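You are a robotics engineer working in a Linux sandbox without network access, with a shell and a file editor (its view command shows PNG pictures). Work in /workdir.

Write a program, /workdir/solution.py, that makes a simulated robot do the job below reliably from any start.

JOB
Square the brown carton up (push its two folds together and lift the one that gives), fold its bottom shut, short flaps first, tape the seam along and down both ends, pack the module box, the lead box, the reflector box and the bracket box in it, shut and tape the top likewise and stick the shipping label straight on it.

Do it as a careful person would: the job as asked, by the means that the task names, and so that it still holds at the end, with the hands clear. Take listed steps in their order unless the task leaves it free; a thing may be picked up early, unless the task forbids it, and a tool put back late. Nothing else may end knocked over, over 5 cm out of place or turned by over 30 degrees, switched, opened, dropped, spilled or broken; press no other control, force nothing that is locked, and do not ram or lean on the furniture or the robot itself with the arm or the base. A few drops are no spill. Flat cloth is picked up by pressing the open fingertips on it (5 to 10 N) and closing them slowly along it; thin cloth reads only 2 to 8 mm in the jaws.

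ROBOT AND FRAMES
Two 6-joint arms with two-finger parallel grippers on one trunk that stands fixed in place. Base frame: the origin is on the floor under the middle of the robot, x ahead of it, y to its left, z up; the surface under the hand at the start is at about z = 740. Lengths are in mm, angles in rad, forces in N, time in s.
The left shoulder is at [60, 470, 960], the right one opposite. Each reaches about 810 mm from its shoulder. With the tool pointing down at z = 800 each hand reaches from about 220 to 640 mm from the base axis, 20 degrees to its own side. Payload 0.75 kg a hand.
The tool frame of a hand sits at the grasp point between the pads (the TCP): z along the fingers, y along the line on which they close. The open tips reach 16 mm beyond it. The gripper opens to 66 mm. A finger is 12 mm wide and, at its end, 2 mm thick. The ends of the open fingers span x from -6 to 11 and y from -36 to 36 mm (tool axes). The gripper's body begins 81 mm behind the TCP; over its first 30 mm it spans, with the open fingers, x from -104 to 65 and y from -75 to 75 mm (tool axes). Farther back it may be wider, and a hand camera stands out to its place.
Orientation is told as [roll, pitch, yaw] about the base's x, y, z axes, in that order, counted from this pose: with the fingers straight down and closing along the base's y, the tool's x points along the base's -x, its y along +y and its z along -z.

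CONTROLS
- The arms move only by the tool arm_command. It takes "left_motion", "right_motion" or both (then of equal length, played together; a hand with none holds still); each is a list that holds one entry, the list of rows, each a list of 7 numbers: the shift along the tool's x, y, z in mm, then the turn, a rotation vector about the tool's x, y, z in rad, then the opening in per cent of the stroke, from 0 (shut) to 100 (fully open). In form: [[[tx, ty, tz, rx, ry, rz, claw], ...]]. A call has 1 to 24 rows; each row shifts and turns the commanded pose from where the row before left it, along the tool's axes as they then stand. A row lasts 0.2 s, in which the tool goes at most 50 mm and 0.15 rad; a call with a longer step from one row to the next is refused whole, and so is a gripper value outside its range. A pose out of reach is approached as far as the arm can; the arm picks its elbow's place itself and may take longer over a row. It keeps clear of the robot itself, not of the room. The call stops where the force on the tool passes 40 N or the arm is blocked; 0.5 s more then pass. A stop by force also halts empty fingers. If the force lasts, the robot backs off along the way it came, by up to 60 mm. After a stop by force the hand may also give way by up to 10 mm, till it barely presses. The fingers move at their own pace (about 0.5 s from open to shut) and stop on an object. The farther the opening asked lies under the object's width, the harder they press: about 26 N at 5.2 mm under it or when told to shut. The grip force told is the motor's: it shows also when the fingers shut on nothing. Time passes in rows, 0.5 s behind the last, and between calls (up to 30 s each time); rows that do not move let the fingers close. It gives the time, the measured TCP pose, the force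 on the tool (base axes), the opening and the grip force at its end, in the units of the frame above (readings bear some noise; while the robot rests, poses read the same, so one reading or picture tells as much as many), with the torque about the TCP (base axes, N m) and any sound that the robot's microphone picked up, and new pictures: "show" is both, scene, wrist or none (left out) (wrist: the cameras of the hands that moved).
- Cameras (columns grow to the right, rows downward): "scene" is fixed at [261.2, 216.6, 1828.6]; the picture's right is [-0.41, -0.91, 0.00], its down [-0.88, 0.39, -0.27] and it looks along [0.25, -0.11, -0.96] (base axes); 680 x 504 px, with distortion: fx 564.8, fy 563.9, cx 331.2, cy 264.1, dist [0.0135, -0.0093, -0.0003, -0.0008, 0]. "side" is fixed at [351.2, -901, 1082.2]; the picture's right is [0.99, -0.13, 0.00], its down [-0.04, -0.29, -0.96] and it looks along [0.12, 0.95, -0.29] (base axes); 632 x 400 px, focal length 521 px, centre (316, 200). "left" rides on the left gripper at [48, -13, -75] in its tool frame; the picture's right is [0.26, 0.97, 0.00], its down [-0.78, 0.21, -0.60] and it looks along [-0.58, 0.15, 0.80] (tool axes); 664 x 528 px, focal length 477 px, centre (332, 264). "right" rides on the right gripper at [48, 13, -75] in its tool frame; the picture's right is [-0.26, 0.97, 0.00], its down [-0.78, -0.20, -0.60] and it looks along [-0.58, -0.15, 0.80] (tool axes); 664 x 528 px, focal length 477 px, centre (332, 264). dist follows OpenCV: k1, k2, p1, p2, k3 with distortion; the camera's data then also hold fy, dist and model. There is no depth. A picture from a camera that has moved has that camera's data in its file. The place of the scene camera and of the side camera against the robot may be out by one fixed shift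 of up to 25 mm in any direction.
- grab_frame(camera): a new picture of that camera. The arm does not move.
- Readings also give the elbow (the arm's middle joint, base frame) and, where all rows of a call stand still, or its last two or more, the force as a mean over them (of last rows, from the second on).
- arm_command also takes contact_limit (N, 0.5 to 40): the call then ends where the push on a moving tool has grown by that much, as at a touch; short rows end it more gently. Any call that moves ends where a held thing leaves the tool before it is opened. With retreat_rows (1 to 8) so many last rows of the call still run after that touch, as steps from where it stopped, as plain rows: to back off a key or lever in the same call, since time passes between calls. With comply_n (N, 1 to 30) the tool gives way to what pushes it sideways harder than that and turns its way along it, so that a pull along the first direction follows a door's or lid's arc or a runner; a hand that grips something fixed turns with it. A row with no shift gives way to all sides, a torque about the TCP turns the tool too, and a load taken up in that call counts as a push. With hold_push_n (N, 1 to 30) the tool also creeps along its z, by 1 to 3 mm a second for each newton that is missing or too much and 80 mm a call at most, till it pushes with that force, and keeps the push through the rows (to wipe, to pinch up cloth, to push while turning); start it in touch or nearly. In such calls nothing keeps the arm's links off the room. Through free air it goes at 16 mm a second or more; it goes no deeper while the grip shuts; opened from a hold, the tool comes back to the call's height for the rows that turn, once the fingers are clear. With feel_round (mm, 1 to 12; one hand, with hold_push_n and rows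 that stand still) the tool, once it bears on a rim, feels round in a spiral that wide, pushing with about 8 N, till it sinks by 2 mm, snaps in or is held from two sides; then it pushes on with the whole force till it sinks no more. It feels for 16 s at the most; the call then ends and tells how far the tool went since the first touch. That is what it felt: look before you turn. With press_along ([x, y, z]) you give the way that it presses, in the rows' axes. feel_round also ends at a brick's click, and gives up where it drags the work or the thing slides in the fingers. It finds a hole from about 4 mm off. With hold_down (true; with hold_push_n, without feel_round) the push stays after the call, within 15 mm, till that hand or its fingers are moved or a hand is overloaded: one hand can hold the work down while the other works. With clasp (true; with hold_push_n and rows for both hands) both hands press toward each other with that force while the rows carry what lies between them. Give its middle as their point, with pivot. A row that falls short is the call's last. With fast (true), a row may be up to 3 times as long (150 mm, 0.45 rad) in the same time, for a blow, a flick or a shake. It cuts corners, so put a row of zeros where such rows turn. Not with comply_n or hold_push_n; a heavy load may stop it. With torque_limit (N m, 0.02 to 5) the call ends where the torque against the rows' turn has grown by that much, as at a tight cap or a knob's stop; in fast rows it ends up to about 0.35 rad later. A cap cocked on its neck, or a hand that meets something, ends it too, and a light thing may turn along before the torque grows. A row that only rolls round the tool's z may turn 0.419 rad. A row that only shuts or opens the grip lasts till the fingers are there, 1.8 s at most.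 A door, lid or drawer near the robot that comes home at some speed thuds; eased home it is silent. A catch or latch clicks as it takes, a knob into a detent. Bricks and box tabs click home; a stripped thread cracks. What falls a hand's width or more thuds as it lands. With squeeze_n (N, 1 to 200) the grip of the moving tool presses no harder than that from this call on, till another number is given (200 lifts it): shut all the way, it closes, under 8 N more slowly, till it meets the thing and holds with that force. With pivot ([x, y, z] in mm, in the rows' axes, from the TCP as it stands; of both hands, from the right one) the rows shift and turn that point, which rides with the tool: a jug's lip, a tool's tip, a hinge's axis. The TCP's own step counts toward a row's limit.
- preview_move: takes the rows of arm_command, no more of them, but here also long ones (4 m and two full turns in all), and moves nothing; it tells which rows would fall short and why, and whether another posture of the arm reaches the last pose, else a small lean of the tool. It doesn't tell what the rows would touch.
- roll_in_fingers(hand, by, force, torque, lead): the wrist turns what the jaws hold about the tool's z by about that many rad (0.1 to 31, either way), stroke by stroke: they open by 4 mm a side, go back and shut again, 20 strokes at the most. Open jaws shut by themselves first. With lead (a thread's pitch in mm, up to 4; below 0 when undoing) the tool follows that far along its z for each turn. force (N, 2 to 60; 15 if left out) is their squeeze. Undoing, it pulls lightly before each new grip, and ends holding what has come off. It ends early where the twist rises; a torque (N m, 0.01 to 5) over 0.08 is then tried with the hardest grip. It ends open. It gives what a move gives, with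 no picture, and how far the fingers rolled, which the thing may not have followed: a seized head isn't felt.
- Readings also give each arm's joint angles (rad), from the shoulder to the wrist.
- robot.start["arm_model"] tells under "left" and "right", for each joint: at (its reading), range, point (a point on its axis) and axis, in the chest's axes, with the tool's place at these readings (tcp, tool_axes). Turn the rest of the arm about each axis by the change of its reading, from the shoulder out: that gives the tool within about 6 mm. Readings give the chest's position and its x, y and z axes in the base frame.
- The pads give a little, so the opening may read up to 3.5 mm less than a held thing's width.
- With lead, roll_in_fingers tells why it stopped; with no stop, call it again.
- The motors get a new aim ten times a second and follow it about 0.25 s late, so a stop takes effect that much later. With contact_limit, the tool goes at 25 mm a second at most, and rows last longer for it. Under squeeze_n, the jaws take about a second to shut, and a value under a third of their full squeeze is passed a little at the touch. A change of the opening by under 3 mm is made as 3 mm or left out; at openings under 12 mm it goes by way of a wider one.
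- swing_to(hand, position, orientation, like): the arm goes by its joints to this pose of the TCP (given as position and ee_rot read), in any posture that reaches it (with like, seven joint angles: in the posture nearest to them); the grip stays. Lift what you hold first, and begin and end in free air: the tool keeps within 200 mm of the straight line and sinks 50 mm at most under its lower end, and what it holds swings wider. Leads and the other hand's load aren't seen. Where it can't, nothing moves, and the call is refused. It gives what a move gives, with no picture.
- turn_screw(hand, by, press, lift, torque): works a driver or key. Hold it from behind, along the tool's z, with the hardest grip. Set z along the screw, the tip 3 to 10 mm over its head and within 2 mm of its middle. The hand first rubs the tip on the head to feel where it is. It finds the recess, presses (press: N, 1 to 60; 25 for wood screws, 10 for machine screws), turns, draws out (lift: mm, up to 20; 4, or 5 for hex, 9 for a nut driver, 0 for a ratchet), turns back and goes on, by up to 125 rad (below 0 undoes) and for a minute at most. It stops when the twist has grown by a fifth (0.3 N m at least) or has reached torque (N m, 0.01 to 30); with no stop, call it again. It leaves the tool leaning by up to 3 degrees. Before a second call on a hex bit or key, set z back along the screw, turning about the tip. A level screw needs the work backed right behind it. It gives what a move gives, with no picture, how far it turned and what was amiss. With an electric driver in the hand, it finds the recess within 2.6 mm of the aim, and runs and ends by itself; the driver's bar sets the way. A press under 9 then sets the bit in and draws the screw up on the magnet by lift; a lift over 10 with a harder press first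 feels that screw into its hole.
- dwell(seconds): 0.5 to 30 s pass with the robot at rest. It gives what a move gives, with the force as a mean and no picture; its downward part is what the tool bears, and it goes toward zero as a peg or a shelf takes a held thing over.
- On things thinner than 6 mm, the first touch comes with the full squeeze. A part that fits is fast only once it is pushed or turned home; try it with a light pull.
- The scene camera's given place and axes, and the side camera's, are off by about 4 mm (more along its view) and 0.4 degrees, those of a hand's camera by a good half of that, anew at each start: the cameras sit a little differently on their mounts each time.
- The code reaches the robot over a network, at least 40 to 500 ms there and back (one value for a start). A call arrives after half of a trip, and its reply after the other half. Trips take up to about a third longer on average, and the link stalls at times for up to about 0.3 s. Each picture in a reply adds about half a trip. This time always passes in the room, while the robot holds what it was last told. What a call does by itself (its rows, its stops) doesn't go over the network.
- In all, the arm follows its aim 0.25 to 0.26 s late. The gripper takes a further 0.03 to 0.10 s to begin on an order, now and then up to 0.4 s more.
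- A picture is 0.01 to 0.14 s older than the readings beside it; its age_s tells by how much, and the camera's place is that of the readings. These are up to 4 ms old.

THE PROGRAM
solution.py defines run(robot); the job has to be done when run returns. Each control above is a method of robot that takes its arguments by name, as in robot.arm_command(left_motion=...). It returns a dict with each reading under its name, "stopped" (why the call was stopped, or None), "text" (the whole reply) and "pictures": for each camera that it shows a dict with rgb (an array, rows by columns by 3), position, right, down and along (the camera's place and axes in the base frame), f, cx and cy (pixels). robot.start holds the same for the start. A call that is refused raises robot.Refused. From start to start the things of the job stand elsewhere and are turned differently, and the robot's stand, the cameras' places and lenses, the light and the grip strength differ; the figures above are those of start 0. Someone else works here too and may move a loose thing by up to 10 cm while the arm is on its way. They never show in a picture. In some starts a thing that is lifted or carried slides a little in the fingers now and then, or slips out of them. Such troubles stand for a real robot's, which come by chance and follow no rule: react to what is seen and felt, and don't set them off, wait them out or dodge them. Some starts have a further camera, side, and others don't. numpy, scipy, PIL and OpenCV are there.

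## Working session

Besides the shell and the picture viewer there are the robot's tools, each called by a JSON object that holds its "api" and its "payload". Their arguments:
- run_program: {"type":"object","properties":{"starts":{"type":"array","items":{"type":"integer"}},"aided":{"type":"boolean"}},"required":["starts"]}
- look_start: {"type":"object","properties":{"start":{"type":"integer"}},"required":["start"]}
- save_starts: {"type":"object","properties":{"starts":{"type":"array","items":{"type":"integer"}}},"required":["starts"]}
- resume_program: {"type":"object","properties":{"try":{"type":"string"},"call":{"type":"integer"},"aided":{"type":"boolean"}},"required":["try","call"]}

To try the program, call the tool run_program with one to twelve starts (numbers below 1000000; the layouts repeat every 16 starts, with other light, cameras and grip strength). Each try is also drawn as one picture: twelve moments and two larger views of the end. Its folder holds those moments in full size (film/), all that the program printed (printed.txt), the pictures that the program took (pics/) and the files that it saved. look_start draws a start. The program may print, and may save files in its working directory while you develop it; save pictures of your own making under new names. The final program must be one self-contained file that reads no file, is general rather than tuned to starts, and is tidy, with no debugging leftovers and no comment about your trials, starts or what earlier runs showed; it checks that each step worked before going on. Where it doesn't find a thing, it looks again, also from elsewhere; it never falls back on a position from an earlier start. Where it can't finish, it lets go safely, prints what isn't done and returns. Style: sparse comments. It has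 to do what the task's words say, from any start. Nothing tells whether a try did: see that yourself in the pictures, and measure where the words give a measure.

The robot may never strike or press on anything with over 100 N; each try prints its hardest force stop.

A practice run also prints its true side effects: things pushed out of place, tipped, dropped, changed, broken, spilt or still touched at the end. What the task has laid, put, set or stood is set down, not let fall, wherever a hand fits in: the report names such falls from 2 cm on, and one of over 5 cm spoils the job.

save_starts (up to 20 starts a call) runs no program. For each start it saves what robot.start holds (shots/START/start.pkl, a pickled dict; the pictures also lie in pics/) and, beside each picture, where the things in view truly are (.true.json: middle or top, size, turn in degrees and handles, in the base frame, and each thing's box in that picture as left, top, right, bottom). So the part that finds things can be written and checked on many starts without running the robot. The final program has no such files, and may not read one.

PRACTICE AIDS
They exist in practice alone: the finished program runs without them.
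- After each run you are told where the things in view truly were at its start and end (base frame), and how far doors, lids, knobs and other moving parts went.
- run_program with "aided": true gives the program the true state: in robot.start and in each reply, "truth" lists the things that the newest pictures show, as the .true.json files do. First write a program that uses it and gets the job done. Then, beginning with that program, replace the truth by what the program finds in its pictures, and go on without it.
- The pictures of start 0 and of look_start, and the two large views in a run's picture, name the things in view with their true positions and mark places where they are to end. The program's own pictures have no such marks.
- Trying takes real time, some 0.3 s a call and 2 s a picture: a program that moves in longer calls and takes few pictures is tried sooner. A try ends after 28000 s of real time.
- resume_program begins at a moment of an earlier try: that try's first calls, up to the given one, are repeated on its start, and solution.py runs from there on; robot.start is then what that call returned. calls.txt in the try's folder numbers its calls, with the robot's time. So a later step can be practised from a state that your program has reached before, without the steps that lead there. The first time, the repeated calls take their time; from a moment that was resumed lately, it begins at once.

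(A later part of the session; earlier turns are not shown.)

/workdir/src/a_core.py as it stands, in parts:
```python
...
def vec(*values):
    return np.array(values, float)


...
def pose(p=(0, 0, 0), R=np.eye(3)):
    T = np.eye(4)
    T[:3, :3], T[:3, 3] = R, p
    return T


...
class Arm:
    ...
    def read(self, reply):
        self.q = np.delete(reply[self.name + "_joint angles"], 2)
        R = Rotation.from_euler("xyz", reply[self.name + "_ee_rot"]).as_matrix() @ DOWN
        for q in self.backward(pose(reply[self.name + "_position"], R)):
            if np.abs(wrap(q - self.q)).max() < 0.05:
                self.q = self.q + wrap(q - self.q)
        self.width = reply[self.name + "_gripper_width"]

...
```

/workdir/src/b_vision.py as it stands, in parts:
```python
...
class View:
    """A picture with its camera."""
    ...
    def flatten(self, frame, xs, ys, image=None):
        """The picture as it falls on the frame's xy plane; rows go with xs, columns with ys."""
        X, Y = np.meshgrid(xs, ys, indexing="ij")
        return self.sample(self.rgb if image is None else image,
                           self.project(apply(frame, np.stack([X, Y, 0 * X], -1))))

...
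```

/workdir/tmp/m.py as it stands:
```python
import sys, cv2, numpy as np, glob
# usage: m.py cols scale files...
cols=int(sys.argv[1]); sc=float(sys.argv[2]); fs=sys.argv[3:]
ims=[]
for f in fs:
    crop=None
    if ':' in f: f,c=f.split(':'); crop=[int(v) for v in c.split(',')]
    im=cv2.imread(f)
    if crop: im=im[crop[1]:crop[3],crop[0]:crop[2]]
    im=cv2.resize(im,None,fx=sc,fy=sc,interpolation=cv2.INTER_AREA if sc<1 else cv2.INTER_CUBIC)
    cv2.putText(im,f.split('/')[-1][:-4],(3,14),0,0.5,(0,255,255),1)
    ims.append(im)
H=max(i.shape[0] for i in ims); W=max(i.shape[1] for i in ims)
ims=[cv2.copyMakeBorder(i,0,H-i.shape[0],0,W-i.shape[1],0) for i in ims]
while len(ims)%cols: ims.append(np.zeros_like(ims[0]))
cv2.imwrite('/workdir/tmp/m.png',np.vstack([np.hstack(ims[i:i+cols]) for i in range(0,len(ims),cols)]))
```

View /workdir/tmp/m.png

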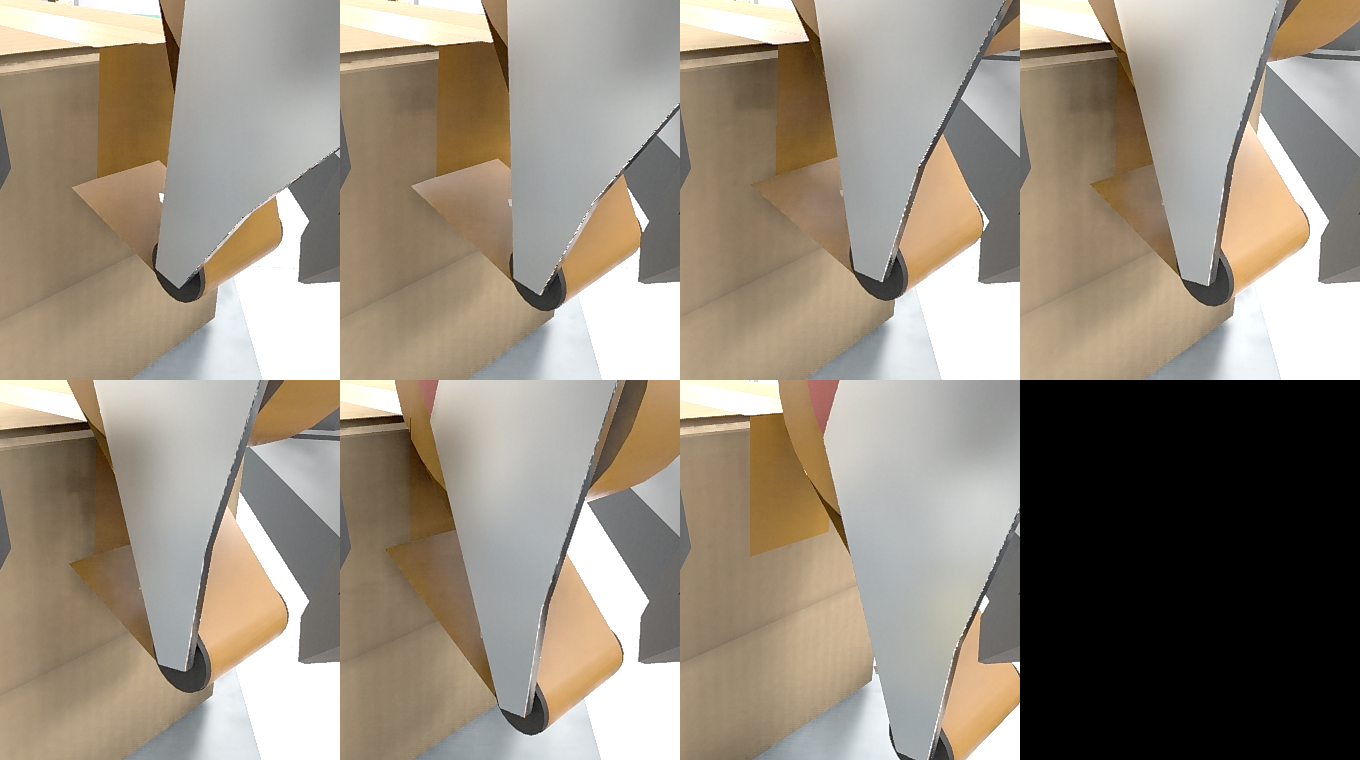

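```bash
cd /workdir
python3 tmp/m.py 4 0.55 $(for i in $(seq 0 15); do ls shots/$i/pics/*scene.png; done); cat tmp/lib.py; cat tmp/dry.py; ls runs | tr '\n' ' '
```

```text
import glob
for _f in sorted(glob.glob('/workdir/src/[a-z]_*.py')) + ['/workdir/src/dev.py']: exec(compile(open(_f).read(), _f, 'exec'))
def bgr(a): return np.clip(a, 0, 255).astype(np.uint8)[..., ::-1].copy()
def show(ims, cols, sc=1):
    ims=[cv2.resize(i,None,fx=sc,fy=sc,interpolation=cv2.INTER_AREA) for i in ims]
    H=max(i.shape[0] for i in ims); W=max(i.shape[1] for i in ims)
    ims=[cv2.copyMakeBorder(i,0,H-i.shape[0],0,W-i.shape[1],0) for i in ims]
    while len(ims)%cols: ims.append(np.zeros_like(ims[0]))
    cv2.imwrite('/workdir/tmp/m.png',np.vstack([np.hstack(ims[i:i+cols]) for i in range(0,len(ims),cols)]))
# kinematic dry run of solution.py (no pictures): catches planning errors
import runpy, sys, os, pickle, numpy as np
os.chdir('/tmp')
G = runpy.run_path('/workdir/solution.py'); G = G['run'].__globals__
class Fake:
    class Refused(Exception): pass
    def __init__(s): s.start = pickle.load(open('/workdir/shots/13/start.pkl', 'rb')); s.t = 0
    def reply(s, **k):
        r = dict(time=s.t, stopped=None, text='', pictures={}, truth=[])
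        rig = G['RIG']
        for a in rig.arms:
            T = a.forward(a.aim); r[a.name + '_position'] = T[:3, 3]; r[a.name + '_ee_rot'] = G['Rotation'].from_matrix(T[:3, :3] @ G['DOWN']).as_euler('xyz'); r[a.name + '_joint angles'] = np.insert(a.aim, 2, 0); r[a.name + '_gripper_width'] = max(a.claw * .66, float(os.environ.get('W', 0))); r[a.name + '_contact_force'] = r[a.name + '_ft_torque'] = [0, 0, 0]
        s.t += 1
        return r
    arm_command = swing_to = dwell = grab_frame = reply
for _n in ('locate_flat',):
    if _n in G: G[_n] = lambda rig, arm, frame, *a: frame
G['checkpoint'] = lambda *a: None
G['state'] = lambda *a: (G['planar'](400, 0, -.4), 90)
G['Rig'].look = lambda *a: None
G['keep'] = lambda *a: None
if len(sys.argv) < 2: G['report'] = G['angles'] = lambda *a: None
G['run'](Fake())
print('dry ok')
002_start1 003_start1 004_start1 005_start1 005_start13 005_start17 006_start4 006_start8 007_start1 007_start6 008_start13 009_start13 010_start13 011_start13 012_start13 013_start13 014_start13 015_start13 016_start13 017_start13 018_start13 019_start13 020_start13 021_start13 022_start13 023_start13 024_start13 025_start13 026_start13 026_start4 027_start13 028_start13 029_start13 030_start13 031_start13 032_start13 033_start13 034_start13 035_start13 036_start13 037_start13 038_start13 039_start13 040_start13 041_start13 042_start13 043_start13 044_start13 045_start13 046_start13 047_start13 048_start13 049_start13 050_start13 051_start13 052_start13 053_start13 054_start13 055_start13 056_start13 057_start13 058_start13 
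```

View /workdir/tmp/m.png

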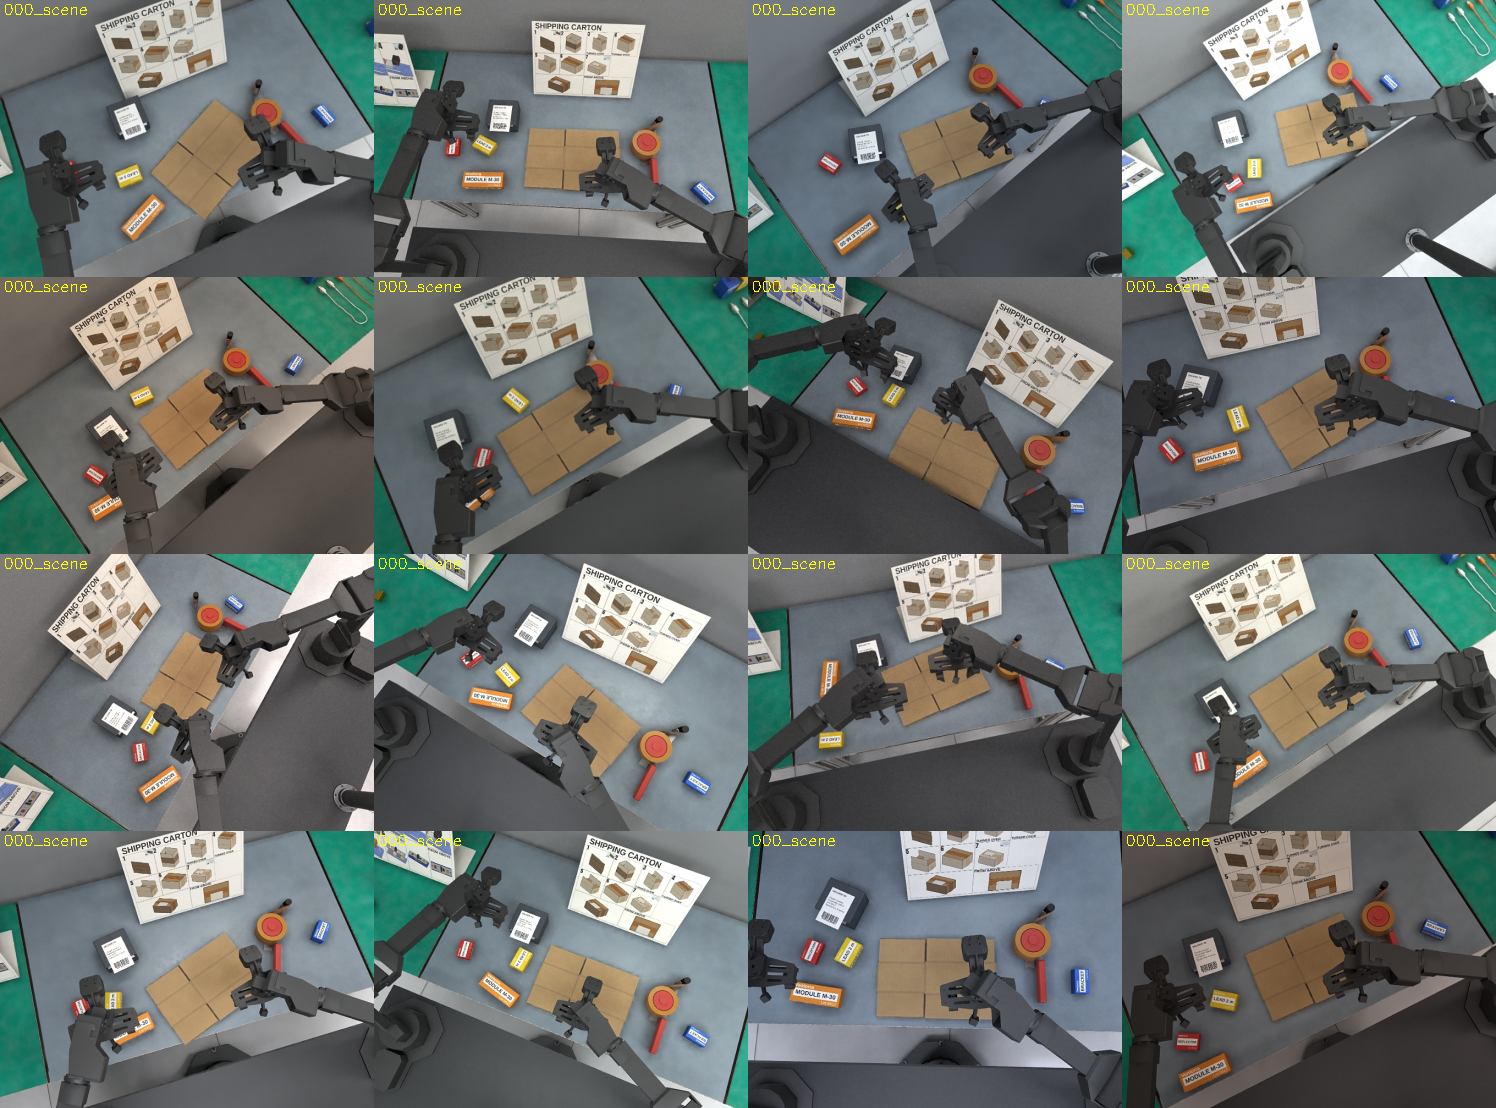

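```bash
cd /workdir; cat tmp/t2.py | head -30; python3 - <<'E'
import pickle, json, glob, numpy as np
T=pickle.load(open('tmp/truth.pkl','rb'))
print(type(T), list(T.keys())[:3] if hasattr(T,'keys') else len(T))
for s in range(16):
    t=T[s]
    if not isinstance(t,dict): t={o['name']:o for o in t}
    print(s, ' '.join(f"{k.split()[-2][:4] if k.endswith('box') else k.split()[-1]}({o['centre'][0]:.0f},{o['centre'][1]:.0f},{o['yaw']:.0f})" for k,o in sorted(t.items()) if k in ('brown carton','module box','lead box','reflector box','bracket box','red tape gun','label feeder')))
print(t['shipping label'], t['label feeder'])
E
```

```text
exec(open('/workdir/tmp/lib.py').read())
import json
ims=[]
for s in range(16):
    st=pickle.load(open(f'shots/{s}/start.pkl','rb'))
    v=View(st['pictures']['scene'])
    xs=np.arange(860,60,-3.0); ys=np.arange(620,-620,-3.0)
    im=bgr(v.flatten(pose((0,0,745)),xs,ys))
    def px(p): return (int((620-p[1])/3),int((860-p[0])/3))
    tr={}
    for f in glob.glob(f'shots/{s}/pics/*.true.json'):
        d=json.load(open(f)); d=d if isinstance(d,list) else d.get('things',d)
        for t in d: tr[t['name']]=t
    for k,t in tr.items():
        if 'size' in t and 'centre' in t:
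            T=pose(t['centre'],rot_z(rad(t['yaw']))); a,b=t['size'][0]/2,t['size'][1]/2
            c=[(-a,-b,0),(a,-b,0),(a,b,0),(-a,b,0)]
            if k=='brown carton': c=[(-110,-126,0),(260,-126,0),(260,126,0),(-110,126,0)]
            cv2.polylines(im,[np.array([px(p) for p in apply(T,c)])],True,(0,255,0),1)
    cv2.line(im,px((180,620)),px((180,-620)),(0,0,255),1); cv2.line(im,px((400,620)),px((400,-620)),(255,255,0),1);cv2.line(im,px((860,0)),px((60,0)),(255,255,0),1)
    cv2.putText(im,str(s),(3,14),0,0.5,(0,255,255),1)
    ims.append(im)
show(ims,4)
<class 'dict'> [0, 1, 2]
0 brac(415,-430,11) lead(496,306,88) modu(348,312,-66) gun(470,-245,14) refl(594,490,-179)
1 brac(362,-408,43) carton(475,155,-90) feeder(631,370,-90) lead(509,433,-116) modu(365,415,-88) gun(504,-209,0) refl(497,560,-174)
2 brac(300,-324,22) carton(434,128,-108) lead(351,355,-70) modu(379,539,88) refl(652,462,18)
3 brac(369,-328,10) lead(380,381,-32) modu(260,458,68) refl(375,489,-90)
4 brac(380,-439,107) carton(475,105,-90) lead(669,140,77) modu(410,472,82) gun(504,-260,0) refl(529,462,18)
5 brac(334,-355,131) carton(397,156,-86) lead(591,152,21) modu(350,440,-79) gun(492,-162,10) refl(460,347,139)
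6 brac(359,-483,117) carton(312,40,-87) feeder(546,290,-82) lead(422,255,1) modu(263,326,-69) refl(386,406,-109)
7 brac(306,-480,-87) feeder(596,312,-119) lead(455,212,-175) modu(347,305,-90) refl(412,448,27)
8 brac(482,-531,168) carton(475,-45,-90) feeder(631,170,-90) lead(506,115,91) modu(356,291,65) refl(483,235,-49)
9 brac(435,-485,88) carton(430,44,-101) feeder(626,292,-91) lead(417,284,-106) modu(310,286,111) refl(403,440,-19)
10 brac(412,-549,47) carton(440,-4,-77) lead(294,340,82) modu(535,323,170) refl(410,229,-180)
11 brac(387,-498,164) carton(425,55,-90) feeder(581,270,-90) lead(408,321,24) modu(315,315,-88) refl(430,435,-18)
12 brac(534,-449,-41) carton(428,97,-71) lead(484,361,-14) modu(378,320,-80) refl(497,474,7)
13 brac(419,-461,79) carton(425,55,-90) feeder(581,270,-90) lead(445,244,174) modu(305,272,-105) refl(401,463,10)
14 brac(437,-406,-1) carton(439,115,-90) feeder(660,341,-113) lead(511,316,-26) modu(376,404,-98) refl(514,432,161)
15 brac(369,-460,-141) carton(449,54,-92) feeder(626,264,-97) lead(460,279,-127) modu(278,418,-91) refl(390,435,-119)
{'name': 'shipping label', 'centre': [600.0, 267.0, 815.0], 'size': [76.0, 114.0, 0.0], 'yaw': -97.0, 'tilt': 0, 'foot_top_z': [814.0, 816.0], 'box': [110, 241, 247, 389]} {'name': 'label feeder', 'centre': [626.0, 264.0, 777.0], 'size': [120.0, 118.0, 75.0], 'yaw': -97.0, 'tilt': 0, 'foot_top_z': [740.0, 815.0], 'box': [80, 223, 278, 415]}
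```

```bash
cd /workdir; python3 tmp/t2.py
```

```text
(no output)
```

View /workdir/tmp/m.png

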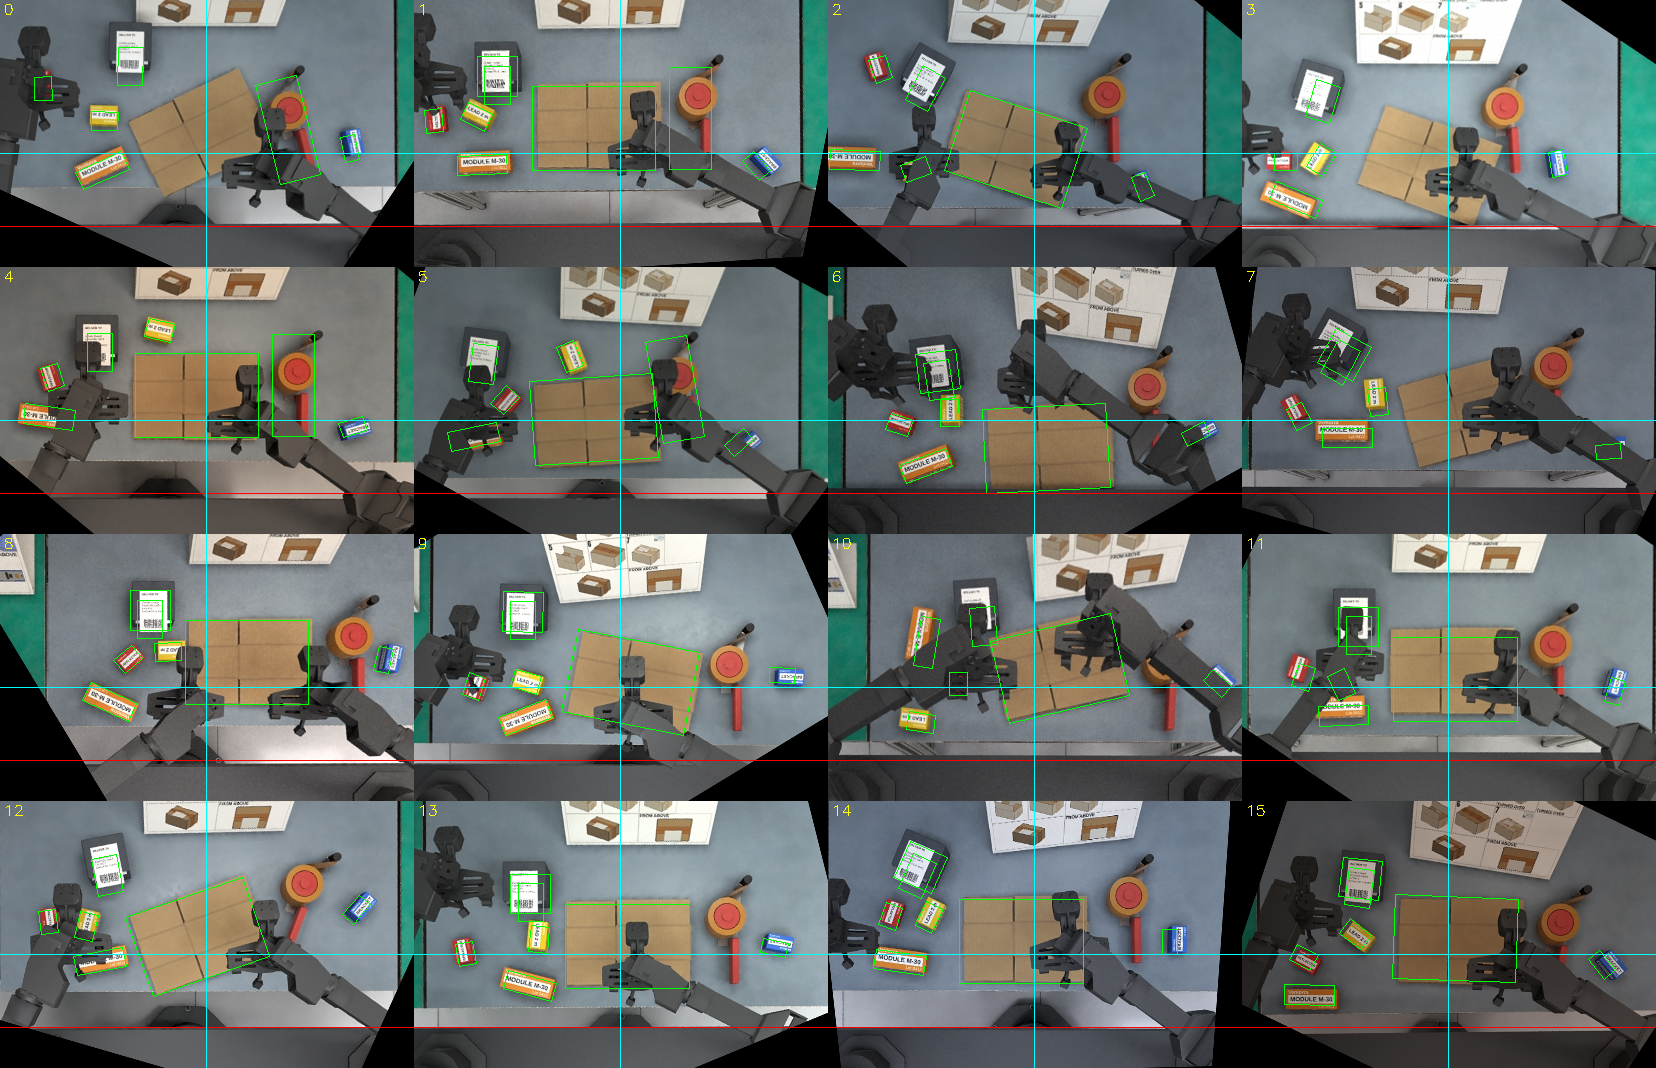

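```bash
cd /workdir; cat > tmp/t7.py <<'E'
exec(open('/workdir/tmp/lib.py').read())
T=pickle.load(open('tmp/truth.pkl','rb'))
CARD=vec(170,135,92)
for s in range(16):
    st=pickle.load(open(f'shots/{s}/start.pkl','rb'))
    v=View(st['pictures']['scene']); t=T[s]; t=t if isinstance(t,dict) else {o['name']:o for o in t}
    xs=np.arange(150,760,2.0); ys=np.arange(-600,600,2.0)
    im=v.flatten(pose((0,0,760)),xs,ys)
    hsv=cv2.cvtColor(im/255,cv2.COLOR_RGB2HSV)
    card=(hsv[...,0]>20)&(hsv[...,0]<45)&(hsv[...,1]>0.3)&(hsv[...,1]<0.6)&(hsv[...,2]>0.25)
    c=np.median(im[card],0); im=im*(CARD/c).astype(np.float32); hsv=cv2.cvtColor(im/255,cv2.COLOR_RGB2HSV); H,S,V=hsv[...,0],hsv[...,1],hsv[...,2]
    X,Y=np.meshgrid(xs,ys,indexing='ij')
    def med(m):
        m=cv2.erode(m.astype(np.uint8),np.ones((3,3)))>0
        return '%3.0f/%2.0f/%2.0f'%(np.median((H[m]+30)%360-30),100*np.median(S[m]),100*np.median(V[m])) if m.sum()>10 else '    -    '
    print('%2d'%s,c.round().astype(int),'tab',med((H>170)&(H<260)&(S<0.4)&(V>0.35)),'mod',med((H>15)&(H<38)&(S>0.62)&(Y>100)),'roll',med((H>18)&(H<40)&(S>0.58)&(Y<-100)),'yel',med((H>40)&(H<65)&(S>0.6)),'refl',med(((H>345)|(H<12))&(S>0.5)&(Y>100)),'hub',med(((H>345)|(H<12))&(S>0.5)&(Y<-100)),'blue',med((H>200)&(H<250)&(S>0.55)),'wh',med((S<0.2)&(V>0.8)&(X>650)),'dark',med((S<0.3)&(V<0.36)&(V>0.05)))
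E
python3 tmp/t7.py
```

```text
 0 [154 127  91] tab 187/ 6/54 mod  28/77/91 roll  31/71/75 yel  47/79/93 refl   3/68/60 hub   4/68/76 blue 221/67/38 wh  40/ 9/102 dark  38/ 7/25
 1 [166 135  96] tab 189/ 6/53 mod  28/79/83 roll  29/66/76 yel  47/81/84 refl   3/75/68 hub   4/66/78 blue 221/66/40 wh  38/10/101 dark  36/ 7/28
 2 [140 118  89] tab 186/ 7/53 mod  28/78/86 roll  30/71/73 yel     -     refl   3/73/75 hub   4/70/75 blue     -     wh  43/12/92 dark  47/ 6/29
 3 [189 160 115] tab 185/ 5/53 mod  28/75/87 roll  30/66/77 yel  49/75/90 refl   4/69/77 hub   4/66/77 blue 222/63/37 wh  28/11/90 dark  36/ 8/30
 4 [162 121  79] tab 191/ 6/56 mod  28/79/87 roll  31/72/77 yel  48/80/95 refl   4/75/69 hub   5/69/79 blue 223/66/36 wh  49/ 6/103 dark  37/ 8/30
 5 [137 111  78] tab 187/ 8/54 mod  28/78/85 roll  30/67/75 yel  48/79/98 refl   3/73/68 hub   5/66/77 blue 221/64/75 wh  44/11/97 dark  51/ 6/24
 6 [141 113  81] tab 194/ 8/52 mod  28/80/89 roll  28/65/59 yel  48/82/87 refl   3/75/71 hub   4/64/78 blue 221/67/78 wh  41/11/95 dark  42/ 6/23
 7 [140 112  81] tab 189/ 8/53 mod  28/79/91 roll  30/68/75 yel  48/81/97 refl   3/75/73 hub   5/68/77 blue 220/69/76 wh  43/12/93 dark  43/ 6/25
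 8 [175 138  97] tab 189/ 7/51 mod  28/77/87 roll  30/71/76 yel  47/76/90 refl   3/70/71 hub   4/69/78 blue 221/64/72 wh  51/10/86 dark  41/ 8/29
 9 [176 143 102] tab 186/ 7/53 mod  28/77/92 roll  30/66/77 yel  48/80/96 refl   3/71/73 hub   5/64/78 blue 220/66/71 wh  41/11/94 dark  47/ 6/26
10 [155 124  89] tab 190/ 7/52 mod  28/80/84 roll  28/66/55 yel  47/82/87 refl     -     hub   4/67/72 blue 220/64/80 wh  42/12/96 dark  39/ 7/26
11 [166 137  95] tab 189/ 6/52 mod  28/78/89 roll  30/69/75 yel     -     refl   3/73/71 hub   4/68/77 blue 221/64/77 wh  36/12/95 dark  35/ 7/28
12 [180 149 108] tab 186/ 6/45 mod  28/75/89 roll  31/69/75 yel  46/79/77 refl   3/74/65 hub   5/67/76 blue 221/66/42 wh  37/10/94 dark  36/ 8/30
13 [176 148 106] tab 186/ 6/53 mod  28/78/91 roll  30/66/78 yel  47/80/92 refl   3/73/68 hub   4/66/79 blue 221/64/67 wh  39/12/93 dark  39/ 7/27
14 [154 130 101] tab 189/ 6/49 mod  28/78/90 roll  30/68/74 yel  47/81/90 refl   3/75/68 hub   4/67/73 blue 221/65/54 wh  39/13/93 dark  37/ 6/27
15 [117  87  59] tab 198/ 9/54 mod  28/81/80 roll  30/69/75 yel  48/84/92 refl   3/78/72 hub   4/68/78 blue 221/68/80 wh  39/10/95 dark  33/ 7/23
```

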